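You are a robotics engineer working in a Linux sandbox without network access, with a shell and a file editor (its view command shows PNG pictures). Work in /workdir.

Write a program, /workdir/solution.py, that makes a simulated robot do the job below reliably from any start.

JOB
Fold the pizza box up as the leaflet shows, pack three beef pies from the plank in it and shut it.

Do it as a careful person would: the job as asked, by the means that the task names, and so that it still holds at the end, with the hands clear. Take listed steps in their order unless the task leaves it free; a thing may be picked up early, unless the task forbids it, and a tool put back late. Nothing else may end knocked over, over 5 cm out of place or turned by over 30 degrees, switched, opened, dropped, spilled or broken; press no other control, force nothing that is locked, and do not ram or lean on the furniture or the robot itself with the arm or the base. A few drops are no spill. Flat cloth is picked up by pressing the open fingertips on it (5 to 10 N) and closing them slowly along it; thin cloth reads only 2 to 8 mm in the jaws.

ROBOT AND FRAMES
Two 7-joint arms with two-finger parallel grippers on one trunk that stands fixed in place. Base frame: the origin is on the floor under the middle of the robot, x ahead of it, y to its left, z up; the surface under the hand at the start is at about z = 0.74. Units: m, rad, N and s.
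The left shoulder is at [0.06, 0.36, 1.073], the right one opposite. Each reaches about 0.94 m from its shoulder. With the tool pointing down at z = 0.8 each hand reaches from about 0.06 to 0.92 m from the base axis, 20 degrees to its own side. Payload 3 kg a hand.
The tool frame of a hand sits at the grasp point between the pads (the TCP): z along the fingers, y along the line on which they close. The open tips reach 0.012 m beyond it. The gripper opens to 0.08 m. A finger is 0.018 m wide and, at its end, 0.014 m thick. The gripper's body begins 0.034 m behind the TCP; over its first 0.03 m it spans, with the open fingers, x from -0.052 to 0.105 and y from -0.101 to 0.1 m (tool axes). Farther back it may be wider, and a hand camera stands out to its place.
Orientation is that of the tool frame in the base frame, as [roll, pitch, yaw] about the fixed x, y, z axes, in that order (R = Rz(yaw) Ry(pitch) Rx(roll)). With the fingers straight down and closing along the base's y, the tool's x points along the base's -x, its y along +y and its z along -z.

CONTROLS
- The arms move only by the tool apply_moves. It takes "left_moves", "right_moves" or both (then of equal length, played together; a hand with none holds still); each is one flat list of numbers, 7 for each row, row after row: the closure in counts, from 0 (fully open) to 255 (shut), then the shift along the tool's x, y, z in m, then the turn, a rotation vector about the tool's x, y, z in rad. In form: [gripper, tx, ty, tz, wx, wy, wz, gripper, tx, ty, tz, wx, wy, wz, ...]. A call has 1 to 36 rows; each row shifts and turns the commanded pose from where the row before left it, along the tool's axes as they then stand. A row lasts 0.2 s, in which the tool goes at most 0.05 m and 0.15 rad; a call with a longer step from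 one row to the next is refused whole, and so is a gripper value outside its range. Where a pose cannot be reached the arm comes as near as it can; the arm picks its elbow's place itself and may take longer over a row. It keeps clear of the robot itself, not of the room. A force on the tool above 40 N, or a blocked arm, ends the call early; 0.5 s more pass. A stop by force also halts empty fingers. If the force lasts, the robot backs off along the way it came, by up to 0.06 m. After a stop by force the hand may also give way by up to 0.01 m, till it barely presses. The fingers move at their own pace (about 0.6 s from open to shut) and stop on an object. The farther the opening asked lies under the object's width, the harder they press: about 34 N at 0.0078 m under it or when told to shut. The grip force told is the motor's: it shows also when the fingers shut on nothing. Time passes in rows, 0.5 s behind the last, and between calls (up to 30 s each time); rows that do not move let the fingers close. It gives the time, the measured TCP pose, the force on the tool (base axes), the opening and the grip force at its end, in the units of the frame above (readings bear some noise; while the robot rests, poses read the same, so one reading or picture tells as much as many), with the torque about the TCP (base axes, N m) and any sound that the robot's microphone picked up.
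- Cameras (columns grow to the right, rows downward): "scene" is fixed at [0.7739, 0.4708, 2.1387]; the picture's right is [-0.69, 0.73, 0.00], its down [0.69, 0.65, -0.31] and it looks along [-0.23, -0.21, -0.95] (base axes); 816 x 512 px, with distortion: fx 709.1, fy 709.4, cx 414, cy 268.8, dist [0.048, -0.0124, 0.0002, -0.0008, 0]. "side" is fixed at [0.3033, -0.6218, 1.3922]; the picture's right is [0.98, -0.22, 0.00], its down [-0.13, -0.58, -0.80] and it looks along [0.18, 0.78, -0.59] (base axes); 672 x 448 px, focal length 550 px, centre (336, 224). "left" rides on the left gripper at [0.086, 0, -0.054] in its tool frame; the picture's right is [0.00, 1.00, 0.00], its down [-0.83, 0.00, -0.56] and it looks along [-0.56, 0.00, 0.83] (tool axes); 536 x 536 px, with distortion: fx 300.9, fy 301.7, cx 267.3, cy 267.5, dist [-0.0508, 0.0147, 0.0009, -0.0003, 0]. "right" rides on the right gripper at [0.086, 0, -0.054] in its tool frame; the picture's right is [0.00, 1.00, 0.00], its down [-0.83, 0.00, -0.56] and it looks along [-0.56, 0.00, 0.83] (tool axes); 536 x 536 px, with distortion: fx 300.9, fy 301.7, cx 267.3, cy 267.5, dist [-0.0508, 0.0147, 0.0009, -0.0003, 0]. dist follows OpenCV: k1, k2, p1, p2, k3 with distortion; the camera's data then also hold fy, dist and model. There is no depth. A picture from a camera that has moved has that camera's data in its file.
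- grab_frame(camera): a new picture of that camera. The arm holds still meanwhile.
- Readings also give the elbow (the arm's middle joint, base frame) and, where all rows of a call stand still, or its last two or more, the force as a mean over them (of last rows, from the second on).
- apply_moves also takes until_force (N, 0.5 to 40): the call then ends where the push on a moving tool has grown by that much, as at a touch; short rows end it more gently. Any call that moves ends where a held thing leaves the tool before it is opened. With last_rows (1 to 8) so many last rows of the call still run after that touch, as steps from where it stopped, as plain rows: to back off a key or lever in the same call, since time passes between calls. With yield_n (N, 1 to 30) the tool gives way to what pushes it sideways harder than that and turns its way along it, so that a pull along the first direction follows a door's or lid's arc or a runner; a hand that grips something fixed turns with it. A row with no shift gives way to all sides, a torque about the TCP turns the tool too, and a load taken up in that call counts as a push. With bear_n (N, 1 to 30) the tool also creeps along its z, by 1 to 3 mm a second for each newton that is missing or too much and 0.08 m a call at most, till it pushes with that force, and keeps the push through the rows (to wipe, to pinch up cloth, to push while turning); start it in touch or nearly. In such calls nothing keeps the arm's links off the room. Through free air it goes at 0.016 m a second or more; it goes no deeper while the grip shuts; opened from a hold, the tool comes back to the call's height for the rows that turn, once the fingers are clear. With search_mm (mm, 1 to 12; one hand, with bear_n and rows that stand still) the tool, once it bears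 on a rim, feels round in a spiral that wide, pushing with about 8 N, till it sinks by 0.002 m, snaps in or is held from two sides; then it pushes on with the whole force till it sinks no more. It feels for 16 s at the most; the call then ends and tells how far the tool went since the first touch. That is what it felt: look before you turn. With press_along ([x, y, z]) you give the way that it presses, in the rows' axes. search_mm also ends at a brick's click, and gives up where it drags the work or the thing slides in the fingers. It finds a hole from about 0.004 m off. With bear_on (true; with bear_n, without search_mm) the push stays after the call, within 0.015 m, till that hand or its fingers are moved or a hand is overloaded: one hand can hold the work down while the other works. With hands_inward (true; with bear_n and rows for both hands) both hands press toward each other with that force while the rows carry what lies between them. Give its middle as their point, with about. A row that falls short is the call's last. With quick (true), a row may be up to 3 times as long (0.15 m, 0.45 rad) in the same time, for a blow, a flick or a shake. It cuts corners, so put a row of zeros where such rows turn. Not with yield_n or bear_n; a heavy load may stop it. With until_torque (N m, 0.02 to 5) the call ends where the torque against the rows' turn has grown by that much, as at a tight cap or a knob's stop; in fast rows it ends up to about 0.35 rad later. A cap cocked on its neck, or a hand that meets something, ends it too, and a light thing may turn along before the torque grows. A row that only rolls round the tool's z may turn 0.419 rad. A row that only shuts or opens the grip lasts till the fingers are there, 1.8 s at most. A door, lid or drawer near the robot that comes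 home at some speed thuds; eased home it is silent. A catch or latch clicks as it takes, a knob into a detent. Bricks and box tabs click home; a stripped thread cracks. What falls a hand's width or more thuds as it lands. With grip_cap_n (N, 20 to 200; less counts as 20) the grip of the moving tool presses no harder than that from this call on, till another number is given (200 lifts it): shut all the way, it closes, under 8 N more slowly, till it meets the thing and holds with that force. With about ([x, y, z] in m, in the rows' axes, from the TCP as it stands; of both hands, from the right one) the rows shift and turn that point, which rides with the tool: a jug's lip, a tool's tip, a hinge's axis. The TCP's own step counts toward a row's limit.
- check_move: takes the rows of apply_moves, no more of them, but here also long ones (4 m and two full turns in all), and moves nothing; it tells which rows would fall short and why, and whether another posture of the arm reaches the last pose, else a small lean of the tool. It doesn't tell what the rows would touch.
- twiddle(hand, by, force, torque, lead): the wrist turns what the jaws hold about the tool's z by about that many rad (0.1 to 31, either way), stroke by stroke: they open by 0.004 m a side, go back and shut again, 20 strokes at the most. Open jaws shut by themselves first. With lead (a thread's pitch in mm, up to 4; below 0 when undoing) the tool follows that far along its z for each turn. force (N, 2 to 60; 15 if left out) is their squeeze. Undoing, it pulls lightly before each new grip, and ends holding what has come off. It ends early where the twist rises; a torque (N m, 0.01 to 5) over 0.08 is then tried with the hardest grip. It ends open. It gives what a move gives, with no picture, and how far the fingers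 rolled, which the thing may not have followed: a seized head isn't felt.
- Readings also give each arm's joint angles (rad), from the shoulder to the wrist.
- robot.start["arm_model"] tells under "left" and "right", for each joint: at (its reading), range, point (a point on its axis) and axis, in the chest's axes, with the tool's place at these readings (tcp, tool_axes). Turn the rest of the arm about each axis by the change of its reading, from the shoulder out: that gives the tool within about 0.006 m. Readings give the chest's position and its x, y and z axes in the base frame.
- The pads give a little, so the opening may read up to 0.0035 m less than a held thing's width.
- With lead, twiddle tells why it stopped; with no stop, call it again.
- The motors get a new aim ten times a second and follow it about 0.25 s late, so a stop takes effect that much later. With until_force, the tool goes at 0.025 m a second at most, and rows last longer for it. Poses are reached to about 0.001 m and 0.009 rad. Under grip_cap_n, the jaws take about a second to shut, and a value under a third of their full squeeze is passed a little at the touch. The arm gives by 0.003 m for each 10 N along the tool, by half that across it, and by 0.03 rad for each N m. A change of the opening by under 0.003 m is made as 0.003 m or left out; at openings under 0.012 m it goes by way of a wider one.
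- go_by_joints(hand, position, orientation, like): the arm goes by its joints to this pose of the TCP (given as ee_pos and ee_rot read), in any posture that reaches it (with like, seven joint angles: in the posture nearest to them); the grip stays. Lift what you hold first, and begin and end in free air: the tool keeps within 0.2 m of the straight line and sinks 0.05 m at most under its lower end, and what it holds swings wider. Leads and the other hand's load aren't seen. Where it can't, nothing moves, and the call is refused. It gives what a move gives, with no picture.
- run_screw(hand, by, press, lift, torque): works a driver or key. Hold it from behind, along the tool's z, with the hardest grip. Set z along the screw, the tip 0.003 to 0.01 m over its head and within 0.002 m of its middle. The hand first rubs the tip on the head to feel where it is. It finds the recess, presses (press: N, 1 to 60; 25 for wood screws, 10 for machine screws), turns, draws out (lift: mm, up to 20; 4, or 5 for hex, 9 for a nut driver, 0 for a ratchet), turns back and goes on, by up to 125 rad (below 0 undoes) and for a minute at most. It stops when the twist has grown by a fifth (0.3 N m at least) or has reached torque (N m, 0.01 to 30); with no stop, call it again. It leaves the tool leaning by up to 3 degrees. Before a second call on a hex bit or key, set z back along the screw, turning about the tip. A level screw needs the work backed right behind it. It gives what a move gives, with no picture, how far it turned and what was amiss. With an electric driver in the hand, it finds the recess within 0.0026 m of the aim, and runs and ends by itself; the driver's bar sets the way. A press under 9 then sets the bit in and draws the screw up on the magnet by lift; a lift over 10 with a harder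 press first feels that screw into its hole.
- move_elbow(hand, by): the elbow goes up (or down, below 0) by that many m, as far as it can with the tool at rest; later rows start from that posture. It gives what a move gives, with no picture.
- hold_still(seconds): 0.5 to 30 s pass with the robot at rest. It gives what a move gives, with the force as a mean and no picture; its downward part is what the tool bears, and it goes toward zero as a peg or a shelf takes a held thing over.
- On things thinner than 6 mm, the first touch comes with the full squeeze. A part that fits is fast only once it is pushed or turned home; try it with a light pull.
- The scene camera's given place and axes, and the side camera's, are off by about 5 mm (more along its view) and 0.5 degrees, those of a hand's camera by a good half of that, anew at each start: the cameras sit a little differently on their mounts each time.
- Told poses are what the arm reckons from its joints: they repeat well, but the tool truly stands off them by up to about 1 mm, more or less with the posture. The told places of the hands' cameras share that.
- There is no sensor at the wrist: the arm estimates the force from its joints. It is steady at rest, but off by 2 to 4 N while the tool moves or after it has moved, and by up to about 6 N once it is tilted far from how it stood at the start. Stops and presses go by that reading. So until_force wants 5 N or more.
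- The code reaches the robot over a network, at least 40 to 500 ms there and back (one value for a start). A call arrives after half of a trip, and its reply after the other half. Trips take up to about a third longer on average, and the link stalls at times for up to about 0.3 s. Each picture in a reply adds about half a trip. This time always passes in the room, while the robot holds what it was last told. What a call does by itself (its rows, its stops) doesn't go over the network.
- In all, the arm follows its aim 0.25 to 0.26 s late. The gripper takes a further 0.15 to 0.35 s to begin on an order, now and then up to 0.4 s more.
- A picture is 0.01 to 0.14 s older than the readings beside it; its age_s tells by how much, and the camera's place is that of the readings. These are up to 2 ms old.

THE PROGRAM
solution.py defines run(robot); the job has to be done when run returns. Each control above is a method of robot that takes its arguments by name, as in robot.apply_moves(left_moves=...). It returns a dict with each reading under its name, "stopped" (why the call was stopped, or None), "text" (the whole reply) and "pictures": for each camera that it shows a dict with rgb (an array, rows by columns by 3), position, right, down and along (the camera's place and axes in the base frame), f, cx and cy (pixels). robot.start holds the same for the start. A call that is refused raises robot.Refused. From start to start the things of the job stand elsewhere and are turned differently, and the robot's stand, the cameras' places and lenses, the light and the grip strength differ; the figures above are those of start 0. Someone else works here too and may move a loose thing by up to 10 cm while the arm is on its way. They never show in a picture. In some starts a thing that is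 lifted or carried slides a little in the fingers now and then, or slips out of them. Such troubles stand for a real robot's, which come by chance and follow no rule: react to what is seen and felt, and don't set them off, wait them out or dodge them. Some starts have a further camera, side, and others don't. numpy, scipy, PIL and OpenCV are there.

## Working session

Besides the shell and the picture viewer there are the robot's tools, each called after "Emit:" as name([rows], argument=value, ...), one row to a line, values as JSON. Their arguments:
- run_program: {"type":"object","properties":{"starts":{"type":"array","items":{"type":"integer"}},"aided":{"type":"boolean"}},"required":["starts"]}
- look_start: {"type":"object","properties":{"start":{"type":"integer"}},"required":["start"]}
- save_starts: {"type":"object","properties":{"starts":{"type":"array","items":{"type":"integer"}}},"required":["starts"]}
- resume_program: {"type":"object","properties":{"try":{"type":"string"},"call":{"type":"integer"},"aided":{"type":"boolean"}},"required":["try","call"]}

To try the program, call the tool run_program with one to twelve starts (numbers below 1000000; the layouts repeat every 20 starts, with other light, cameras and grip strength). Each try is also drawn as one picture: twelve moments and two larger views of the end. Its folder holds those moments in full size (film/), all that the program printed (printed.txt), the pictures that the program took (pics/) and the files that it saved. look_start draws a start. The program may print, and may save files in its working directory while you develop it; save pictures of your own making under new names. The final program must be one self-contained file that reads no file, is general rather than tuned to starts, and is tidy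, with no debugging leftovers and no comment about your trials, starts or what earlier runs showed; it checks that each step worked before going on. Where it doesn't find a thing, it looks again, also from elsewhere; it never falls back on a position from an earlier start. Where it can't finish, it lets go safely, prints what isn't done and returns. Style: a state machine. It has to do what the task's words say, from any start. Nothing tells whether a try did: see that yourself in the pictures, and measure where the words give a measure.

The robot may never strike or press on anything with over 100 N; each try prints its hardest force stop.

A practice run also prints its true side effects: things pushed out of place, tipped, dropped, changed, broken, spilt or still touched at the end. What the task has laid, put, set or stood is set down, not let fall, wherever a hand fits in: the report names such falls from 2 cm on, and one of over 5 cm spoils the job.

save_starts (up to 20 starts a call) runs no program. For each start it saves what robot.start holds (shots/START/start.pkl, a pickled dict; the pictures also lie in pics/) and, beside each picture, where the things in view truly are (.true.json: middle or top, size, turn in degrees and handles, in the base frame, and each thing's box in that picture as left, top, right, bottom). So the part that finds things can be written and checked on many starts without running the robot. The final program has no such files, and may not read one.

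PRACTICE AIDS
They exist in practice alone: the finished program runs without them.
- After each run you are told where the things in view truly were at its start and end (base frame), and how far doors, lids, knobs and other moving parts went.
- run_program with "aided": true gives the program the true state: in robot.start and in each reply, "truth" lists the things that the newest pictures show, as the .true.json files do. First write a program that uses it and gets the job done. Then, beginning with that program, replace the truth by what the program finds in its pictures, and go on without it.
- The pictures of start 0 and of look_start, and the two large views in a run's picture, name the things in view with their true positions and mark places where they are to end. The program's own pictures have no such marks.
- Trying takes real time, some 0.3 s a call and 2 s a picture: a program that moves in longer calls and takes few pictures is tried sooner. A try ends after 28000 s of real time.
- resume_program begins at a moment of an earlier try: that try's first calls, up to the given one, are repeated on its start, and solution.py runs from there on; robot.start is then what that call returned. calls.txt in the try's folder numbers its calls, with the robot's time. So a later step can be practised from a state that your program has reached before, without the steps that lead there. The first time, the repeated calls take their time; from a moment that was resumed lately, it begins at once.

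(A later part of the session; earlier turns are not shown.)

Emit:
run_program(starts=[13,33,53,73,93,113], aided=true)

```text
start 13: the program ran to its end; ended at 48 s after 19 calls; force stops 0; side effects: none; picture: runs/146_start13/film.png
truly, at the start (base frame, m): pizza box middle [0.462, -0.012, 0.741], turned -177.0 degrees; beef pie middle [0.536, 0.318, 0.766], turned -100.0 degrees; pizza box inside top [0.462, -0.014, 0.743], turned -177.0 degrees; beef pie middle [0.344, 0.354, 0.766], turned -20.0 degrees; beef pie middle [0.438, 0.324, 0.766], turned -60.0 degrees; plank middle [0.439, 0.33, 0.746], turned 80.0 degrees; pizza box right side middle [0.347, -0.018, 0.741], turned to 0.0 degrees (shut 90.0, open 0.0); pizza box back wall middle [0.468, -0.133, 0.741], turned to -0.0 degrees (shut 90.0, open 0.0); pizza box right back ear middle [0.353, -0.138, 0.741], turned to 0.0 degrees (shut 90.0, open 0.0); pizza box front wall middle [0.456, 0.108, 0.741], turned to -0.0 degrees (shut 90.0, open 0.0); pizza box right front ear middle [0.341, 0.104, 0.741], turned to -0.0 degrees (shut 90.0, open 0.0); pizza box left side middle [0.578, -0.007, 0.741], turned to 0.0 degrees (shut 90.0, open 0.0); pizza box wall top middle [0.455, 0.136, 0.741], turned to -0.0 degrees (shut 90.0, open 0.0); pizza box left back ear middle [0.584, -0.127, 0.741], turned to 0.0 degrees (shut 90.0, open 0.0); pizza box inner wall middle [0.453, 0.162, 0.741], turned to 0.0 degrees (shut 90.0, open 0.0); pizza box lid middle [0.474, -0.248, 0.741], turned to 0.0 degrees (shut 90.0, open 0.0)
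truly, at the end (base frame, m): pizza box middle [0.432, -0.019, 0.742], turned -180.0 degrees; beef pie middle [0.536, 0.318, 0.766], turned -100.0 degrees; pizza box inside top [0.432, -0.021, 0.743], turned -180.0 degrees; beef pie middle [0.344, 0.354, 0.766], turned -20.0 degrees; beef pie middle [0.438, 0.324, 0.766], turned -60.0 degrees; pizza box left front ear middle [0.528, 0.104, 0.765], turned to -0.4 degrees (shut 90.0, open 0.0); pizza box right back ear middle [0.336, -0.139, 0.765], turned to -1.3 degrees (shut 90.0, open 0.0); pizza box back wall middle [0.432, -0.14, 0.742], turned to -0.0 degrees (shut 90.0, open 0.0); pizza box front wall middle [0.432, 0.102, 0.742], turned to 0.0 degrees (shut 90.0, open 0.0); pizza box wall top middle [0.432, 0.129, 0.742], turned to -0.0 degrees (shut 90.0, open 0.0); pizza box inner wall middle [0.432, 0.156, 0.742], turned to -0.0 degrees (shut 90.0, open 0.0); pizza box right side middle [0.337, -0.019, 0.765], turned to 80.4 degrees (shut 90.0, open 0.0); pizza box left side middle [0.528, -0.019, 0.765], turned to 78.9 degrees (shut 90.0, open 0.0); pizza box right lid wing middle [0.327, -0.259, 0.742], turned to 0.0 degrees (shut 90.0, open 0.0); pizza box lid middle [0.433, -0.255, 0.742], turned to 0.0 degrees (shut 90.0, open 0.0); pizza box left back ear middle [0.529, -0.139, 0.765], turned to -0.4 degrees (shut 90.0, open 0.0)
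truly, parts that move: pizza box right side turns from 90 (shut) to 0 (open) degrees: 0 at the start, 0 to 135.7 on the way, 80.4 at the end; pizza box back wall turns from 90 (shut) to 0 (open) degrees: -0 at the start, -0.6 to -0 on the way, -0 at the end; pizza box right back ear turns from 90 (shut) to 0 (open) degrees: 0 at the start, -1.9 to 0 on the way, -1.3 at the end; pizza box front wall turns from 90 (shut) to 0 (open) degrees: -0 at the start, -0 to 0.3 on the way, 0 at the end; pizza box right front ear turns from 90 (shut) to 0 (open) degrees: -0 at the start, -1.8 to 0.1 on the way, -1.3 at the end; pizza box left side turns from 90 (shut) to 0 (open) degrees: 0 at the start, 0 to 134.5 on the way, 78.9 at the end; pizza box wall top turns from 90 (shut) to 0 (open) degrees: -0 at the start, -0 to -0 on the way, -0 at the end; pizza box left back ear turns from 90 (shut) to 0 (open) degrees: 0 at the start, -0.4 to 0 on the way, -0.4 at the end

start 33: the program ran to its end; ended at 49 s after 19 calls; force stops 0; side effects: none; picture: runs/146_start33/film.png
truly, at the start (base frame, m): pizza box middle [0.462, -0.012, 0.741], turned -177.0 degrees; beef pie middle [0.536, 0.319, 0.766], turned -100.0 degrees; pizza box inside top [0.462, -0.014, 0.743], turned -177.0 degrees; beef pie middle [0.343, 0.354, 0.766], turned -20.0 degrees; beef pie middle [0.438, 0.325, 0.766], turned -60.0 degrees; plank middle [0.439, 0.33, 0.746], turned 80.0 degrees; pizza box left side middle [0.578, -0.006, 0.741], turned to 0.0 degrees (shut 90.0, open 0.0); pizza box left back ear middle [0.584, -0.126, 0.741], turned to 0.0 degrees (shut 90.0, open 0.0); box leaflet middle [0.769, -0.042, 0.873], turned -85.0 degrees; pizza box back wall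 middle [0.468, -0.133, 0.741], turned to -0.0 degrees (shut 90.0, open 0.0); pizza box left front ear middle [0.571, 0.116, 0.741], turned to -0.0 degrees (shut 90.0, open 0.0); pizza box front wall middle [0.456, 0.108, 0.741], turned to -0.0 degrees (shut 90.0, open 0.0); pizza box wall top middle [0.455, 0.136, 0.741], turned to -0.0 degrees (shut 90.0, open 0.0); pizza box right side middle [0.347, -0.018, 0.741], turned to 0.0 degrees (shut 90.0, open 0.0); pizza box inner wall middle [0.453, 0.163, 0.741], turned to 0.0 degrees (shut 90.0, open 0.0); pizza box right back ear middle [0.353, -0.138, 0.741], turned to 0.0 degrees (shut 90.0, open 0.0)
truly, at the end (base frame, m): pizza box middle [0.433, -0.017, 0.742], turned -180.0 degrees; beef pie middle [0.536, 0.319, 0.766], turned -100.0 degrees; pizza box inside top [0.433, -0.019, 0.743], turned -180.0 degrees; beef pie middle [0.343, 0.354, 0.766], turned -20.0 degrees; beef pie middle [0.438, 0.325, 0.766], turned -60.0 degrees; pizza box left front ear middle [0.529, 0.105, 0.765], turned to -1.1 degrees (shut 90.0, open 0.0); pizza box right back ear middle [0.338, -0.138, 0.765], turned to -1.1 degrees (shut 90.0, open 0.0); pizza box back wall middle [0.434, -0.138, 0.741], turned to -0.0 degrees (shut 90.0, open 0.0); pizza box front wall middle [0.433, 0.103, 0.742], turned to 0.0 degrees (shut 90.0, open 0.0); pizza box wall top middle [0.433, 0.131, 0.742], turned to -0.0 degrees (shut 90.0, open 0.0); pizza box inner wall middle [0.433, 0.158, 0.742], turned to -0.0 degrees (shut 90.0, open 0.0); pizza box left side middle [0.529, -0.017, 0.765], turned to 80.2 degrees (shut 90.0, open 0.0); pizza box right side middle [0.338, -0.018, 0.765], turned to 81.0 degrees (shut 90.0, open 0.0); pizza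 box right lid wing middle [0.328, -0.257, 0.742], turned to 0.1 degrees (shut 90.0, open 0.0); pizza box lid middle [0.434, -0.254, 0.741], turned to 0.0 degrees (shut 90.0, open 0.0); pizza box left back ear middle [0.53, -0.137, 0.765], turned to -1.1 degrees (shut 90.0, open 0.0)
truly, parts that move: pizza box left side turns from 90 (shut) to 0 (open) degrees: 0 at the start, 0 to 136.5 on the way, 80.2 at the end; pizza box left back ear turns from 90 (shut) to 0 (open) degrees: 0 at the start, -3 to 0 on the way, -1.1 at the end; pizza box back wall turns from 90 (shut) to 0 (open) degrees: -0 at the start, -0.7 to -0 on the way, -0 at the end; pizza box left front ear turns from 90 (shut) to 0 (open) degrees: -0 at the start, -2.9 to 0.7 on the way, -1.1 at the end; pizza box front wall turns from 90 (shut) to 0 (open) degrees: -0 at the start, -0 to 0.1 on the way, 0 at the end; pizza box wall top turns from 90 (shut) to 0 (open) degrees: -0 at the start, -0 to -0 on the way, -0 at the end; pizza box right side turns from 90 (shut) to 0 (open) degrees: 0 at the start, 0 to 136.6 on the way, 81 at the end; pizza box inner wall turns from 90 (shut) to 0 (open) degrees: 0 at the start, 0 to 0 on the way, -0 at the end

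start 53: the program ran to its end; ended at 50 s after 19 calls; force stops 0; side effects: none; picture: runs/146_start53/film.png
truly, at the start (base frame, m): pizza box middle [0.462, -0.012, 0.741], turned -177.0 degrees; beef pie middle [0.536, 0.319, 0.766], turned -100.0 degrees; pizza box inside top [0.462, -0.014, 0.743], turned -177.0 degrees; beef pie middle [0.343, 0.354, 0.766], turned -20.0 degrees; beef pie middle [0.438, 0.325, 0.766], turned -60.0 degrees; pizza box back wall middle [0.468, -0.133, 0.741], turned to -0.0 degrees (shut 90.0, open 0.0); pizza box left back ear middle [0.584, -0.126, 0.741], turned to 0.0 degrees (shut 90.0, open 0.0); pizza box left side middle [0.578, -0.006, 0.741], turned to 0.0 degrees (shut 90.0, open 0.0); plank middle [0.439, 0.33, 0.746], turned 80.0 degrees; pizza box right back ear middle [0.353, -0.138, 0.741], turned to 0.0 degrees (shut 90.0, open 0.0); pizza box right side middle [0.347, -0.018, 0.741], turned to 0.0 degrees (shut 90.0, open 0.0); pizza box lid middle [0.474, -0.248, 0.741], turned to 0.0 degrees (shut 90.0, open 0.0); pizza box front wall middle [0.456, 0.108, 0.741], turned to -0.0 degrees (shut 90.0, open 0.0); pizza box left lid wing middle [0.58, -0.246, 0.741], turned to 0.0 degrees (shut 90.0, open 0.0); box leaflet middle [0.769, -0.042, 0.873], turned -85.0 degrees; pizza box left front ear middle [0.571, 0.116, 0.741], turned to -0.0 degrees (shut 90.0, open 0.0)
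truly, at the end (base frame, m): pizza box middle [0.43, -0.018, 0.741], turned 180.0 degrees; beef pie middle [0.536, 0.319, 0.766], turned -100.0 degrees; pizza box inside top [0.43, -0.02, 0.743], turned 180.0 degrees; beef pie middle [0.343, 0.354, 0.766], turned -20.0 degrees; beef pie middle [0.438, 0.325, 0.766], turned -60.0 degrees; pizza box left front ear middle [0.527, 0.104, 0.765], turned to -0.7 degrees (shut 90.0, open 0.0); pizza box right back ear middle [0.334, -0.138, 0.765], turned to -0.9 degrees (shut 90.0, open 0.0); pizza box back wall middle [0.43, -0.139, 0.741], turned to -0.0 degrees (shut 90.0, open 0.0); pizza box front wall middle [0.431, 0.102, 0.742], turned to 0.0 degrees (shut 90.0, open 0.0); pizza box wall top middle [0.431, 0.13, 0.742], turned to -0.0 degrees (shut 90.0, open 0.0); pizza box inner wall middle [0.431, 0.157, 0.742], turned to -0.0 degrees (shut 90.0, open 0.0); pizza box left side middle [0.526, -0.019, 0.765], turned to 79.2 degrees (shut 90.0, open 0.0); pizza box right side middle [0.335, -0.018, 0.765], turned to 81.6 degrees (shut 90.0, open 0.0); pizza box right lid wing middle [0.323, -0.257, 0.742], turned to 0.0 degrees (shut 90.0, open 0.0); pizza box lid middle [0.429, -0.255, 0.741], turned to 0.0 degrees (shut 90.0, open 0.0); pizza box left back ear middle [0.526, -0.139, 0.765], turned to -0.8 degrees (shut 90.0, open 0.0)
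truly, parts that move: pizza box back wall turns from 90 (shut) to 0 (open) degrees: -0 at the start, -0.7 to -0 on the way, -0 at the end; pizza box left back ear turns from 90 (shut) to 0 (open) degrees: 0 at the start, -0.8 to 0 on the way, -0.8 at the end; pizza box left side turns from 90 (shut) to 0 (open) degrees: 0 at the start, 0 to 134.8 on the way, 79.2 at the end; pizza box right back ear turns from 90 (shut) to 0 (open) degrees: 0 at the start, -4.5 to 0 on the way, -0.9 at the end; pizza box right side turns from 90 (shut) to 0 (open) degrees: 0 at the start, 0 to 137.5 on the way, 81.6 at the end; pizza box lid turns from 90 (shut) to 0 (open) degrees: 0 at the start, 0 to 0 on the way, 0 at the end; pizza box front wall turns from 90 (shut) to 0 (open) degrees: -0 at the start, -0 to 0.1 on the way, 0 at the end; pizza box left lid wing turns from 90 (shut) to 0 (open) degrees: 0 at the start, 0 to 0 on the way, 0 at the end

start 73: the program ran to its end; ended at 48 s after 19 calls; force stops 0; side effects: none; picture: runs/146_start73/film.png
truly, at the start (base frame, m): pizza box middle [0.462, -0.012, 0.741], turned -177.0 degrees; beef pie middle [0.536, 0.318, 0.766], turned -100.0 degrees; pizza box inside top [0.462, -0.014, 0.743], turned -177.0 degrees; beef pie middle [0.344, 0.354, 0.766], turned -20.0 degrees; beef pie middle [0.438, 0.324, 0.766], turned -60.0 degrees; box leaflet middle [0.769, -0.043, 0.873], turned -85.0 degrees; pizza box left side middle [0.578, -0.007, 0.741], turned to 0.0 degrees (shut 90.0, open 0.0); pizza box left back ear middle [0.584, -0.127, 0.741], turned to 0.0 degrees (shut 90.0, open 0.0); pizza box left front ear middle [0.571, 0.116, 0.741], turned to -0.0 degrees (shut 90.0, open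 0.0); pizza box back wall middle [0.468, -0.133, 0.741], turned to -0.0 degrees (shut 90.0, open 0.0); pizza box front wall middle [0.456, 0.108, 0.741], turned to -0.0 degrees (shut 90.0, open 0.0); pizza box left lid wing middle [0.58, -0.246, 0.741], turned to 0.0 degrees (shut 90.0, open 0.0); plank middle [0.439, 0.33, 0.746], turned 80.0 degrees; pizza box wall top middle [0.455, 0.136, 0.741], turned to -0.0 degrees (shut 90.0, open 0.0); pizza box inner wall middle [0.453, 0.162, 0.741], turned to 0.0 degrees (shut 90.0, open 0.0); pizza box lid middle [0.474, -0.248, 0.741], turned to 0.0 degrees (shut 90.0, open 0.0)
truly, at the end (base frame, m): pizza box middle [0.431, -0.018, 0.741], turned -180.0 degrees; beef pie middle [0.536, 0.318, 0.766], turned -100.0 degrees; pizza box inside top [0.431, -0.019, 0.743], turned -180.0 degrees; beef pie middle [0.344, 0.354, 0.766], turned -20.0 degrees; beef pie middle [0.438, 0.324, 0.766], turned -60.0 degrees; pizza box left front ear middle [0.526, 0.105, 0.765], turned to -0.9 degrees (shut 90.0, open 0.0); pizza box right back ear middle [0.337, -0.138, 0.765], turned to -0.7 degrees (shut 90.0, open 0.0); pizza box back wall middle [0.432, -0.138, 0.741], turned to -0.0 degrees (shut 90.0, open 0.0); pizza box front wall middle [0.43, 0.103, 0.741], turned to 0.0 degrees (shut 90.0, open 0.0); pizza box wall top middle [0.43, 0.131, 0.741], turned to -0.0 degrees (shut 90.0, open 0.0); pizza box inner wall middle [0.43, 0.157, 0.742], turned to 0.0 degrees (shut 90.0, open 0.0); pizza box left side middle [0.526, -0.017, 0.765], turned to 80.9 degrees (shut 90.0, open 0.0); pizza box right side middle [0.337, -0.018, 0.765], turned to 82.7 degrees (shut 90.0, open 0.0); pizza box right lid wing middle [0.327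, -0.258, 0.742], turned to 0.0 degrees (shut 90.0, open 0.0); pizza box lid middle [0.433, -0.254, 0.742], turned to 0.0 degrees (shut 90.0, open 0.0); pizza box left back ear middle [0.528, -0.137, 0.765], turned to -0.9 degrees (shut 90.0, open 0.0)
truly, parts that move: pizza box left side turns from 90 (shut) to 0 (open) degrees: 0 at the start, 0 to 137.8 on the way, 80.9 at the end; pizza box left back ear turns from 90 (shut) to 0 (open) degrees: 0 at the start, -4.9 to 0 on the way, -0.9 at the end; pizza box left front ear turns from 90 (shut) to 0 (open) degrees: -0 at the start, -4.7 to 0.1 on the way, -0.9 at the end; pizza box back wall turns from 90 (shut) to 0 (open) degrees: -0 at the start, -0.7 to -0 on the way, -0 at the end; pizza box front wall turns from 90 (shut) to 0 (open) degrees: -0 at the start, -0 to 0.1 on the way, 0 at the end; pizza box left lid wing turns from 90 (shut) to 0 (open) degrees: 0 at the start, 0 to 0 on the way, 0 at the end; pizza box wall top turns from 90 (shut) to 0 (open) degrees: -0 at the start, -0 to -0 on the way, -0 at the end; pizza box inner wall turns from 90 (shut) to 0 (open) degrees: 0 at the start, 0 to 0 on the way, 0 at the end

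start 93: the program ran to its end; ended at 68 s after 27 calls; force stops 0; side effects: none; picture: runs/146_start93/film.png
truly, at the start (base frame, m): pizza box middle [0.462, -0.012, 0.741], turned -177.0 degrees; beef pie middle [0.536, 0.319, 0.766], turned -100.0 degrees; pizza box inside top [0.462, -0.014, 0.743], turned -177.0 degrees; beef pie middle [0.343, 0.354, 0.766], turned -20.0 degrees; beef pie middle [0.438, 0.325, 0.766], turned -60.0 degrees; pizza box left side middle [0.578, -0.006, 0.741], turned to 0.0 degrees (shut 90.0, open 0.0); pizza box front wall middle [0.456, 0.108, 0.741], turned to -0.0 degrees (shut 90.0, open 0.0); plank middle [0.439, 0.33, 0.746], turned 80.0 degrees; pizza box wall top middle [0.455, 0.136, 0.741], turned to -0.0 degrees (shut 90.0, open 0.0); pizza box left front ear middle [0.571, 0.116, 0.741], turned to -0.0 degrees (shut 90.0, open 0.0); pizza box right side middle [0.347, -0.018, 0.741], turned to 0.0 degrees (shut 90.0, open 0.0); pizza box back wall middle [0.468, -0.133, 0.741], turned to -0.0 degrees (shut 90.0, open 0.0); pizza box inner wall middle [0.453, 0.163, 0.741], turned to 0.0 degrees (shut 90.0, open 0.0); pizza box right front ear middle [0.341, 0.104, 0.741], turned to -0.0 degrees (shut 90.0, open 0.0); pizza box left back ear middle [0.584, -0.126, 0.741], turned to 0.0 degrees (shut 90.0, open 0.0); box leaflet middle [0.769, -0.042, 0.873], turned -85.0 degrees
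truly, at the end (base frame, m): pizza box middle [0.43, -0.017, 0.742], turned 180.0 degrees; beef pie middle [0.536, 0.319, 0.766], turned -100.0 degrees; pizza box inside top [0.43, -0.018, 0.743], turned 180.0 degrees; beef pie middle [0.343, 0.354, 0.766], turned -20.0 degrees; beef pie middle [0.438, 0.325, 0.766], turned -60.0 degrees; pizza box right back ear middle [0.334, -0.136, 0.765], turned to -0.8 degrees (shut 90.0, open 0.0); pizza box left front ear middle [0.527, 0.105, 0.765], turned to -1.4 degrees (shut 90.0, open 0.0); pizza box back wall middle [0.429, -0.137, 0.741], turned to -0.0 degrees (shut 90.0, open 0.0); pizza box front wall middle [0.431, 0.104, 0.742], turned to 0.0 degrees (shut 90.0, open 0.0); pizza box wall top middle [0.431, 0.132, 0.742], turned to -0.0 degrees (shut 90.0, open 0.0); pizza box inner wall middle [0.431, 0.158, 0.742], turned to 0.0 degrees (shut 90.0, open 0.0); pizza box left side middle [0.526, -0.017, 0.765], turned to 79.6 degrees (shut 90.0, open 0.0); pizza box right side middle [0.335, -0.016, 0.765], turned to 82.2 degrees (shut 90.0, open 0.0); pizza box right lid wing middle [0.323, -0.255, 0.742], turned to 0.4 degrees (shut 90.0, open 0.0); pizza box lid middle [0.428, -0.253, 0.741], turned to 0.0 degrees (shut 90.0, open 0.0); pizza box left back ear middle [0.526, -0.137, 0.765], turned to -1.4 degrees (shut 90.0, open 0.0)
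truly, parts that move: pizza box left side turns from 90 (shut) to 0 (open) degrees: 0 at the start, 0 to 135.6 on the way, 79.6 at the end; pizza box front wall turns from 90 (shut) to 0 (open) degrees: -0 at the start, -0 to 0.1 on the way, 0 at the end; pizza box wall top turns from 90 (shut) to 0 (open) degrees: -0 at the start, -0 to -0 on the way, -0 at the end; pizza box left front ear turns from 90 (shut) to 0 (open) degrees: -0 at the start, -1.6 to 0.1 on the way, -1.4 at the end; pizza box right side turns from 90 (shut) to 0 (open) degrees: 0 at the start, 0 to 138.1 on the way, 82.2 at the end; pizza box back wall turns from 90 (shut) to 0 (open) degrees: -0 at the start, -0.7 to 0.1 on the way, -0 at the end; pizza box inner wall turns from 90 (shut) to 0 (open) degrees: 0 at the start, 0 to 0 on the way, 0 at the end; pizza box right front ear turns from 90 (shut) to 0 (open) degrees: -0 at the start, -5.2 to -0 on the way, -0.9 at the end

start 113: the program ran to its end; ended at 51 s after 19 calls; force stops 0; side effects: none; picture: runs/146_start113/film.png
truly, at the start (base frame, m): pizza box middle [0.462, -0.012, 0.741], turned -177.0 degrees; beef pie middle [0.536, 0.318, 0.766], turned -100.0 degrees; pizza box inside top [0.462, -0.014, 0.743], turned -177.0 degrees; beef pie middle [0.344, 0.354, 0.766], turned -20.0 degrees; beef pie middle [0.438, 0.324, 0.766], turned -60.0 degrees; plank middle [0.439, 0.33, 0.746], turned 80.0 degrees; pizza box right side middle [0.347, -0.018, 0.741], turned to 0.0 degrees (shut 90.0, open 0.0); pizza box back wall middle [0.468, -0.133, 0.741], turned to -0.0 degrees (shut 90.0, open 0.0); pizza box right back ear middle [0.353, -0.138, 0.741], turned to 0.0 degrees (shut 90.0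, open 0.0); pizza box inner wall middle [0.453, 0.162, 0.741], turned to 0.0 degrees (shut 90.0, open 0.0); pizza box front wall middle [0.456, 0.108, 0.741], turned to -0.0 degrees (shut 90.0, open 0.0); pizza box right front ear middle [0.341, 0.104, 0.741], turned to -0.0 degrees (shut 90.0, open 0.0); pizza box wall top middle [0.455, 0.136, 0.741], turned to -0.0 degrees (shut 90.0, open 0.0); pizza box left side middle [0.578, -0.007, 0.741], turned to 0.0 degrees (shut 90.0, open 0.0); pizza box left back ear middle [0.584, -0.127, 0.741], turned to 0.0 degrees (shut 90.0, open 0.0); pizza box lid middle [0.474, -0.248, 0.741], turned to 0.0 degrees (shut 90.0, open 0.0)
truly, at the end (base frame, m): pizza box middle [0.433, -0.019, 0.741], turned -180.0 degrees; beef pie middle [0.536, 0.318, 0.766], turned -100.0 degrees; pizza box inside top [0.433, -0.02, 0.743], turned -180.0 degrees; beef pie middle [0.344, 0.354, 0.766], turned -20.0 degrees; beef pie middle [0.438, 0.324, 0.766], turned -60.0 degrees; pizza box left front ear middle [0.528, 0.104, 0.765], turned to -0.9 degrees (shut 90.0, open 0.0); pizza box right back ear middle [0.337, -0.139, 0.765], turned to -1.3 degrees (shut 90.0, open 0.0); pizza box back wall middle [0.433, -0.139, 0.741], turned to -0.0 degrees (shut 90.0, open 0.0); pizza box front wall middle [0.433, 0.102, 0.742], turned to 0.0 degrees (shut 90.0, open 0.0); pizza box wall top middle [0.433, 0.129, 0.742], turned to -0.0 degrees (shut 90.0, open 0.0); pizza box inner wall middle [0.433, 0.156, 0.742], turned to -0.0 degrees (shut 90.0, open 0.0); pizza box left side middle [0.528, -0.019, 0.765], turned to 81.1 degrees (shut 90.0, open 0.0); pizza box right side middle [0.337, -0.019, 0.765], turned to 80.5 degrees (shut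 90.0, open 0.0); pizza box right lid wing middle [0.327, -0.258, 0.742], turned to 0.0 degrees (shut 90.0, open 0.0); pizza box lid middle [0.433, -0.255, 0.742], turned to 0.0 degrees (shut 90.0, open 0.0); pizza box left back ear middle [0.529, -0.139, 0.765], turned to -0.9 degrees (shut 90.0, open 0.0)
truly, parts that move: pizza box right side turns from 90 (shut) to 0 (open) degrees: 0 at the start, 0 to 135.9 on the way, 80.5 at the end; pizza box back wall turns from 90 (shut) to 0 (open) degrees: -0 at the start, -0.6 to -0 on the way, -0 at the end; pizza box right back ear turns from 90 (shut) to 0 (open) degrees: 0 at the start, -2.2 to 0 on the way, -1.3 at the end; pizza box inner wall turns from 90 (shut) to 0 (open) degrees: 0 at the start, 0 to 0 on the way, -0 at the end; pizza box front wall turns from 90 (shut) to 0 (open) degrees: -0 at the start, -0 to 0.1 on the way, 0 at the end; pizza box right front ear turns from 90 (shut) to 0 (open) degrees: -0 at the start, -2.1 to 0.1 on the way, -1.3 at the end; pizza box wall top turns from 90 (shut) to 0 (open) degrees: -0 at the start, -0 to -0 on the way, -0 at the end; pizza box left side turns from 90 (shut) to 0 (open) degrees: 0 at the start, 0 to 138 on the way, 81.1 at the end
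```

```bash
cd /workdir; for d in $(ls -d runs/* | tail -6); do echo $d; cat $d/log.txt $d/printed.txt| cut -c1-200 | grep -v "^look.* $"; done
```

```text
runs/146_start113
{'far': 0.0, 'near': 0.0, 'du': 0.0, 'only': None}
   fS 53.2 nS 45.2 u 3.3 l e[5.2 2.6] F[9.6 3.1] r e[-3.6 -0.6] F[-11.9   2.1]
   fS 49.9 nS 135.2 u -1.3 l e[2.8 0.7] F[5.3 1.3] r e[-1.6  0.8] F[-5.9  3.7]
   fS 136.2 nS 135.9 u -1.5 l e[2.9 3.3] F[3.5 8.5] r e[-1.5  0.6] F[-4.7  3.2]
look [432.8 -18.7   0. ] fS=81 nS=80
runs/146_start13
{'far': 2, 'near': 2, 'du': 0.0, 'only': None}
   fS 53.5 nS 44.6 u 2.9 l e[4.2 2. ] F[7.  3.6] r e[-4.1 -0.3] F[-12.8   2.3]
   fS 49.0 nS 134.4 u -2.3 l e[ 1.7 -0.7] F[ 2.4 -1.3] r e[-1.1  0.4] F[-5.4  1.5]
   fS 133.8 nS 135.7 u -3.6 l e[1.4 1.8] F[-1.3  4.9] r e[-1.4  0.1] F[-6.   0.9]
look [432.2 -19.    0.1] fS=79 nS=80
runs/146_start33
{'far': 2, 'near': -2, 'du': 0.0, 'only': None}
   fS 54.3 nS 44.8 u 3.5 l e[4.3 3.5] F[10.2  3.8] r e[-3.5  0.1] F[-11.2   1. ]
   fS 51.4 nS 135.8 u -0.3 l e[2.6 1.5] F[7.5 3.7] r e[-1.3  0.8] F[-5.7  3.9]
   fS 135.4 nS 136.6 u -0.3 l e[2.7 3.3] F[4.9 9.1] r e[-1.   0.5] F[-4.4  2.8]
look [433.4 -17.4   0.2] fS=80 nS=81
runs/146_start53
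{'far': -2, 'near': 2, 'du': 0.0, 'only': None}
   fS 49.0 nS 50.1 u -0.1 l e[4.5 3.5] F[11.  4.] r e[-4.1  0.3] F[-10.1   3.5]
   fS 44.1 nS 136.1 u -5.9 l e[1.8 0.4] F[ 5.1 -1. ] r e[-2.3  1.3] F[-6.1  5.1]
   fS 134.6 nS 137.5 u -6.7 l e[1.6 2.8] F[4.4 5.7] r e[-2.1  0.9] F[-4.8  4. ]
look [430.3 -18.3  -0.4] fS=79 nS=82
runs/146_start73
{'far': -2, 'near': -2, 'du': 0.0, 'only': None}
   fS 51.2 nS 43.3 u 2.4 l e[5.6 5. ] F[12.1  5.1] r e[-6.3  0.3] F[-15.2   4.3]
   fS 45.8 nS 137.7 u -3.8 l e[2.8 1.4] F[6.8 0.7] r e[-3.3  1.5] F[-9.1  4.4]
   fS 136.0 nS 139.2 u -3.8 l e[2.4 3.8] F[2.2 7.8] r e[-2.6  1. ] F[-6.5  2.5]
look [431.4 -17.6   0.4] fS=81 nS=83
runs/146_start93
{'far': 0.0, 'near': 0.0, 'du': 0.0, 'only': 'left'}
   fS 51.1 nS 46.8 u 1.6 l e[4.8 2.9] F[10.5  2.8] r e[-4.4  0.1] F[-10.    1.5]
   fS 46.4 nS 136.2 u -4.0 l e[2.4 0.3] F[ 6.6 -0.3] r e[-2.2  0.6] F[-3.9  3.9]
look [434.4 -18.3  -0.3] fS=24 nS=80
   fS 29.5 nS 109.9 u -6.0 l e[ 0.5 -0.3] F[ 2.5 -1.2] r e[-0.7 -0.5] F[-1.2 -1.3]
   fS 36.1 nS 136.7 u -3.0 l e[ 1.4 -0.5] F[ 4.4 -1.1] r e[-1.   1.2] F[-3.6  3.9]
   fS 134.6 nS 138.1 u -4.0 l e[1.4 2.5] F[3.  6.8] r e[-1.2  0.7] F[-3.7  2.3]
look [429.8 -16.5  -0.4] fS=80 nS=82
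```

```bash
cd /workdir && dev/mk2.sh final && cp solution.py dev/final_v3.py && wc solution.py && python -c "import ast;ast.parse(open('solution.py').read())" && cat dev/mk2.sh
```

```text
 1430  9018 74114 solution.py
#!/bin/bash
# dev build: the program plus logs; "final" builds the program alone
cd /workdir; python - "$1" <<'PY'
import sys
parts = [open('src/%s.py' % n).read().strip('\n') for n in 'a_head b_arms c_model d_eyes e_fold f_job'.split()]
if sys.argv[1] != 'final': parts += [open('src/x_truth.py').read()] + ([open(sys.argv[1]).read()] if sys.argv[1] else [])
open('solution.py', 'w').write('\n\n\n'.join(parts) + '\n')
PY
python -m py_compile solution.py
```

```bash
cd /workdir && cat src/f_job.py
```

```text
def both(name, angle):
    return {f'{side} {name}': angle for side in SIDE.values()}


class Job:
    """The state machine. Every state acts, then looks; what is seen decides which state comes next."""

    STEPS = {'find': 'finding the box', 'place': 'sliding the card within reach',
             'lift_side': 'lifting a side wall', 'sides': 'folding the side walls',
             'back_ears': 'folding the back ears', 'front_ears': 'folding the front ears',
             'front': 'raising the front wall', 'roll': 'rolling the front wall over', 'tabs': 'seating the tabs',
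             'drag': 'sliding the tray back within reach', 'start_wings': 'lifting the wings',
             'lift_wing': 'lifting a wing', 'wings': 'folding the wings', 'flap': 'folding the flap',
             'lid_off_table': 'lifting the lid',
             'lid_up': 'raising the back wall', 'find_pies': 'finding the pies', 'pack': 'packing the pies',
             'shut': 'shutting the lid', 'press': 'pressing the lid home'}
    TRIES = {'find': 8, 'find_pies': 10, 'pack': 10}
    SPRUNG_BACK = {'front': 53, 'top': 52, 'inner': 56}
    USUAL = {'sides': both('side', 78), 'back_ears': both('back ear', 91), 'front_ears': both('front ear', 91),
             'front': {'front': 37, 'top': 3, 'inner': 34}, 'roll': SPRUNG_BACK, 'tabs': SPRUNG_BACK,
             'start_wings': both('wing', 15), 'wings': both('wing', 44),
             'flap': {'flap': 102}, 'lid_off_table': {'back': 12, 'lid': -2},
             'lid_up': {'back': 34, 'lid': 7}, 'shut': {'back': 90, 'lid': 75, **both('wing', 87)},
             'press': {'lid': 89}}      # the angles at which a step tends to leave the creases that it works on
    LOCKED = {'front': 89.6, 'top': 80.5, 'inner': 99, **both('side', 88.7), **both('front ear', 89.6)}
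    SURVEYS = ((480, 40), (600, 120), (440, -120), (600, -120))
    PIE_SURVEYS = ((90, 360, 260, 0), (150, 380, 300, 50), (-20, 220, 260, 0), (230, 250, 260, 0))
    SLOTS = ((0, -28), (-42, 30), (42, 30), (-48, -34), (48, -34))     # the last two serve if a pie lies astray

    def __init__(self, robot):
        self.arms, self.eyes = Arms(robot), Eyes(robot)
        self.folder = Folder(self.arms)
        self.mishaps = Trouble, robot.Refused
        self.tries = dict.fromkeys(self.STEPS, 0)
        self.box = Box(np.zeros(len(COORDINATES)))
        self.usual = {}
        self.calibrated = False
        self.work_x = None
        self.clicks_before_roll = None
        self.pies = []

    def run(self):
        state = 'find'
        while state != 'done':
            if self.tries[state] >= self.TRIES.get(state, 5):
                print(f'Not finished: {self.STEPS[state]} did not succeed, and the steps after it are not done.')
                return
            self.tries[state] += 1
            self.usual = self.USUAL.get(state, self.usual)
            self.attempt(state, getattr(self, state))
            state = self.next_state() if self.calibrated and self.attempt(state, self.look) else 'find'
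        print('The box is folded, packed and shut.')

    def attempt(self, state, action):
        try:
            action()
            return True
        except self.mishaps as mishap:
            print(f'While {self.STEPS[state]}: {mishap}')
            self.let_go()
            return False

    def let_go(self):
        arms = self.arms
        away = [self.folder.fall_out] if self.folder.in_line() else [
            partial(arms.rise, hand, 150) for hand in sorted(HANDS, key=lambda hand: -arms.place(hand)[2])]
        for step in [arms.back_out] + away:
            try:
                step()
            except self.mishaps as mishap:
                print(f'While letting go: {mishap}')

    def next_state(self):
        angle = self.box.angle

        def all_over(least, ending):
            return all(value >= least for name, value in angle.items() if name.endswith(ending))

        if self.loose_tabs():
            if angle['front'] > 82 and self.clicks_before_roll is not None:
                return 'tabs'
            if max(angle['far side'], angle['near side']) < 10 and not self.in_place(12, 3):
                return 'place'
            if not all_over(60 if all_over(40, 'back ear') else 68, 'side'):
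                return 'lift_side' if len(self.lower_than(FLAT, 'side')) == 1 else 'sides'
            if not all_over(80, 'back ear'):
                return 'back_ears'
            if not all_over(80, 'front ear'):
                return 'front_ears'
            return 'front' if angle['front'] < 28 else 'roll'
        if angle['lid'] > 65 and angle['back'] > 80 and all_over(70, 'wing'):
            return 'done' if angle['lid'] > 88 else 'press'
        if angle['back'] + angle['lid'] < 75 and self.tries['drag'] < 3 and not self.in_place(40, 10):
            return 'drag'
        if angle['back'] + angle['lid'] < 5.5:
            if not all_over(35, 'wing'):
                return ('wings', 'lift_wing', 'start_wings')[len(self.lower_than(FLAT, 'wing'))]
            return 'flap' if angle['flap'] < 92 else 'lid_off_table'
        if angle['back'] < 26:
            return 'lid_up'
        return 'shut' if len(self.packed()) >= 3 else 'pack' if self.loose_pies() else 'find_pies'

    def view(self, left, right):
        """Pictures from both hands, each at (u, v, height, yaw), tipped so that its camera looks well down."""
        arms, ways = self.arms, {}
        for hand, (u, v, height, yaw) in zip(HANDS, (left, right)):
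            here = arms.aimed(hand)[0]
            lifted = vec(*here[:2], max(here[2], height - 50 if here[1] < 260 else 110))     # far left, the elbow must stay in
            ways[hand] = [(lifted,), ((lifted + (u, v, height)) / 2, tool((arms.yaw(hand) + yaw) / 2)),
                          (vec(u, v, height), tool(yaw, (20 * cos(yaw), 20 * sin(yaw))), 80)]
        try:
            arms.fly(ways)
        except OutOfReach:
            pass        # a picture from nearly there serves as well
        arms.lift_elbows()
        return [self.eyes.picture(hand) for hand in HANDS]

    def take_box(self, box):
        self.box, self.arms.frame = box, box.frame

    def look(self):
        """Bring what is known of the box and the pies up to date; if the box has shifted, look again from over it."""
        for _ in range(3):
            z = 270 if max(self.box.angle['back'], self.usual.get('back', 0)) > 25 else 200
            views = self.view((70, 20, z, -85), (70, -280, z, -60)) + self.view((0, 70, z, -10), (0, -220, z, 10))
            box = self.eyes.track(self.box, views, self.usual, {} if self.loose_tabs() else self.LOCKED)
            if box is None:
                raise Trouble('the box is not to be seen')
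            shift = np.abs((box.state - self.box.state)[:3] * (1, 1, 4)).max()
            self.take_box(box)
            if shift < 25:
                break
        self.usual = {}
        for hand in HANDS:
            self.arms.untwist(hand)
        if box.angle['back'] + box.angle['lid'] < 75:
            self.pies = self.eyes.pies(views[::2], self.pies)

    def find(self):
        """Search from high up, each time from somewhere else; the first views of the card also gauge the cameras."""
        self.arms.frame = Frame(*self.SURVEYS[(self.tries['find'] - 1) // 2 % len(self.SURVEYS)], 0)
        views = self.view((50, 160, 280, -10), (50, -160, 280, 10))
        box = self.eyes.search(self.box.having(self.usual), views) or self.eyes.search(self.box, views)
        if box is None:
            raise Trouble('the box is not in view')
        self.take_box(box)
        if not self.calibrated:
            for left, right in (((20, 60, 200, -10), (20, -230, 200, 10)), ((20, 40, 190, -90), (20, -300, 190, -60)),
                                ((40, 120, 180, 50), (20, -220, 190, 90))):
                views += self.view(left, right)
            self.take_box(self.eyes.calibrate(self.box, views))
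            self.calibrated = True
            self.pies = self.eyes.pies(views, [])

    def work_place(self):
        """Square to the robot, as near as the table allows, and clear of the pies' plank."""
        x = self.work_x or 435
        y = min([-20] + [pie[1] - 300 for pie in self.pies if abs(pie[0] - x) < 150])
        return Frame(x, max(y, -50), 0)

    def in_place(self, shift, twist):
        here, goal = self.box.frame, self.work_place()
        return self.work_x and np.abs(here.origin - goal.origin).max() < shift and abs(here.heading) < twist

    def table_reaches(self, x):
        """Feel with a fingertip, beside the card, whether the table's top reaches to x."""
        arms = self.arms
        spots = [vec(x, y, TABLE_Z) for y in (0, 50, -50, 100, -100, 150, -150, -200, -250, -300)]
        free = [spot for spot, (u, v, _) in zip(spots, self.box.frame.from_base(spots)) if abs(u) > 165 or not -390 < v < 225]
        if not free:
            return True
        arms.frame = Frame(x, free[0][1], 0)
        hand, other, away = ('left', 'right', -300) if free[0][1] >= 0 else ('right', 'left', 300)
        try:
            arms.fly({hand: (vec(0, 0, 120), tool(0), 0), other: (vec(130, away, 200), tool(0))})
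            arms.fly({hand: [(vec(0, 0, TIP + 10),), (vec(0, 0, TIP + 4),)]})
            arms.move({hand: [(vec(0, 0, TIP - 4),)] * 2}, step=1)
            found = arms.give(hand)[2] > 2
            arms.rise(hand, 60)
        finally:
            arms.frame = self.box.frame
        return found

    def place(self):
        """Slide the flat card to where both arms can work on it."""
        if self.work_x is None:
            found_x = self.box.frame.origin[0]
            self.work_x = next((x for x in np.arange(np.clip(found_x + 20, 405, 435), 560, 30)
                                if x > found_x - 45 or self.table_reaches(x - 115)), 560)
            self.look()
        self.bring_to_work_place(self.folder.slide)

    def drag(self):
        self.bring_to_work_place(self.folder.drag_tray)

    def bring_to_work_place(self, bring):
        goal = self.work_place()
        bring(goal)
        self.take_box(self.box.having({'x': goal.origin[0], 'y': goal.origin[1], 'heading': goal.heading}))

    def lower_than(self, limit, name):
        """The angles of those of a pair of flaps that stand lower than the limit, by side."""
        return {s: angle for s in SIDE for angle in [self.box.angle[f'{SIDE[s]} {name}']] if angle < limit}

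    def lift_one(self, name, hinge, depth, v):
        side, = self.lower_than(FLAT, name)
        self.usual = {f'{SIDE[side]} {name}': 21}
        self.folder.pinch_up(Crease((side * hinge, v), (side, 0), depth))

    def lift_side(self):
        self.lift_one('side', SIDE_HINGE, SIDE_DEPTH, 0)

    def sides(self):
        self.folder.fold_sides(self.box.angle)

    def ears(self, end):
        self.folder.fold_ears(end, self.lower_than(80, f'{END[end]} ear'))

    def back_ears(self):
        self.ears(-1)

    def front_ears(self):
        self.ears(1)

    def front(self):
        self.folder.raise_front(self.box.angle)

    def roll(self):
        self.clicks_before_roll = self.arms.clicks
        self.lock_front(partial(self.folder.roll_front, self.box.angle))

    def tabs(self):
        self.lock_front(self.folder.straddle_front)

    def lock_front(self, get_astride):
        try:
            get_astride()
            self.folder.seat_tabs(self.loose_tabs())
        finally:
            self.folder.leave_front()

    def loose_tabs(self):
        return 2 if self.clicks_before_roll is None else max(0, 2 - (self.arms.clicks - self.clicks_before_roll))

    def start_wings(self):
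        self.folder.start_wings()

    def lift_wing(self):
        self.lift_one('wing', WING_HINGE, WING_DEPTH, -250)

    def wings(self):
        self.folder.fold_wings(self.lower_than(35, 'wing'))

    def flap(self):
        self.folder.fold_flap(self.box.angle['flap'])

    def lid_off_table(self):
        self.folder.start_lid(self.box.angle['flap'])

    def lid_up(self):
        self.folder.raise_lid(self.box.angle['back'] + self.box.angle['lid'])

    def packed(self):
        return [pie for pie in map(self.box.frame.from_base, self.pies) if np.abs(pie[:2]).max() < 75]

    def loose_pies(self):
        return [pie for pie in map(self.box.frame.from_base, self.pies) if np.abs(pie[:2]).max() > 110]

    def find_pies(self):
        spot = self.PIE_SURVEYS[(self.tries['find_pies'] - 1) % len(self.PIE_SURVEYS)]
        self.pies = self.eyes.pies(self.view(spot, (20, -230, 280, 10))[:1], self.pies)

    def yaw_for(self, pie):
        """A yaw at which the fingers clear the box and the other pies; far left, the hand's thin side faces the wall."""
        others = [other for other in self.loose_pies() if np.linalg.norm(other - pie) > 30]

        def room(yaw):
            tips = [pie[:2] + side * 45 * tool(yaw)[:2, 1] for side in (1, -1)]
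            return min([16] + [np.abs(tip).max() - 100 for tip in tips]
                       + [np.linalg.norm(tip - other[:2]) - PIE_RADIUS for tip in tips for other in others])

        best = np.interp(self.box.frame.to_base(pie)[1], (330, 430), (0, 90)) - self.box.frame.heading
        return max((best + change for change in (0, -20, 20, -40, -60, -90)), key=room)

    def hover_over_pie(self):
        """Bring the open fingers down to just over the nearest loose pie, following it if it is moved meanwhile."""
        arms, pie, missed = self.arms, min(self.loose_pies(), key=lambda p: p[1]), []

        def lies_at(places, margin):
            return any(np.linalg.norm((place - pie)[:2]) < margin for place in places)

        for _ in range(6):
            above = vec(*pie[:2], 130), tool(self.yaw_for(pie))
            if arms.place('left')[2] < 120:
                arms.rise('left', 130)
            arms.swing('left', *above)
            arms.fly({'left': above + (76,), 'right': (vec(0, -290, 280),)})
            self.pies = self.eyes.pies([self.eyes.picture('left')], self.pies)
            if not self.loose_pies():
                break
            pie = min(self.loose_pies(), key=lambda p: np.linalg.norm(p - pie))
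            if lies_at([above[0]], 20):
                arms.fly({'left': [(vec(*pie[:2], 90),), (pie + 36 * UP,)]})
                close_up = map(self.box.frame.from_base, self.eyes.pies([self.eyes.picture('left')], []))
                if lies_at(close_up, 12) or lies_at(missed, 6):
                    return pie
                missed.append(pie)      # from so near, a sheen can hide the crust's colour
        raise Trouble('the pie is no longer there')

    def holds_pie(self):
        """The light grip hardly stands out from the reading's noise, so a low reading is taken again."""
        for _ in range(5):
            if self.arms.grip_force('left') > 0.35:
                return True
            self.arms.wait(0.5)
        return False

    def carry(self, pie, slot):
        """Carry the pie low, so that a slip does it no harm; tells whether it has stayed between the fingers."""
        arms = self.arms
        gate = slot + (pie[:2] - slot) * min(1, 185 / np.linalg.norm(pie[:2] - slot))
        try:
            for leg in ([(pie + 14 * UP,), (vec(*pie[:2], 65),)], [(vec(*gate, 65), tool(0))],
                        [(vec(*gate, 80),), (vec(*slot, 80),)], [(vec(*slot, 48),)]):
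                arms.fly({'left': leg}, step=30)
                if not self.holds_pie():
                    return False
        except Trouble:
            arms.fly({'left': [(vec(*arms.aimed('left')[0][:2], 80),), (vec(*gate, 80),), (vec(*gate, 32),)]}, step=25)
            raise
        arms.move({'left': [(vec(*slot, 30),), (vec(*slot, 25),), (vec(*slot, CARD + 18),)]}, step=10)
        return True

    def pack(self):
        arms = self.arms
        slot = vec(*max(self.SLOTS, key=lambda slot: min([58] + [np.linalg.norm(p[:2] - slot) for p in self.packed()])))
        pie = self.hover_over_pie()
        arms.move({'left': (pie + 4 * UP,)}, step=8)
        if arms.give('left')[2] > 2.5:
            raise Trouble('a finger came down on the pie')
        arms.grip('left', 50.5)     # any tighter, and the pie would keep a dent
        arms.wait(2)
        try:
            arrived = self.carry(pie, slot)
        finally:
            arms.grip('left', 64)
        arms.rise('left', 120)
        if not arrived:
            raise Trouble('the pie is not between the fingers')
        self.pies = [p for p in self.pies if np.linalg.norm(p - self.box.frame.to_base(pie)) > 40]

    def shut(self):
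        self.folder.shut_lid(self.box.angle)

    def press(self):
        self.folder.press_lid()


def run(robot):
    Job(robot).run()
```

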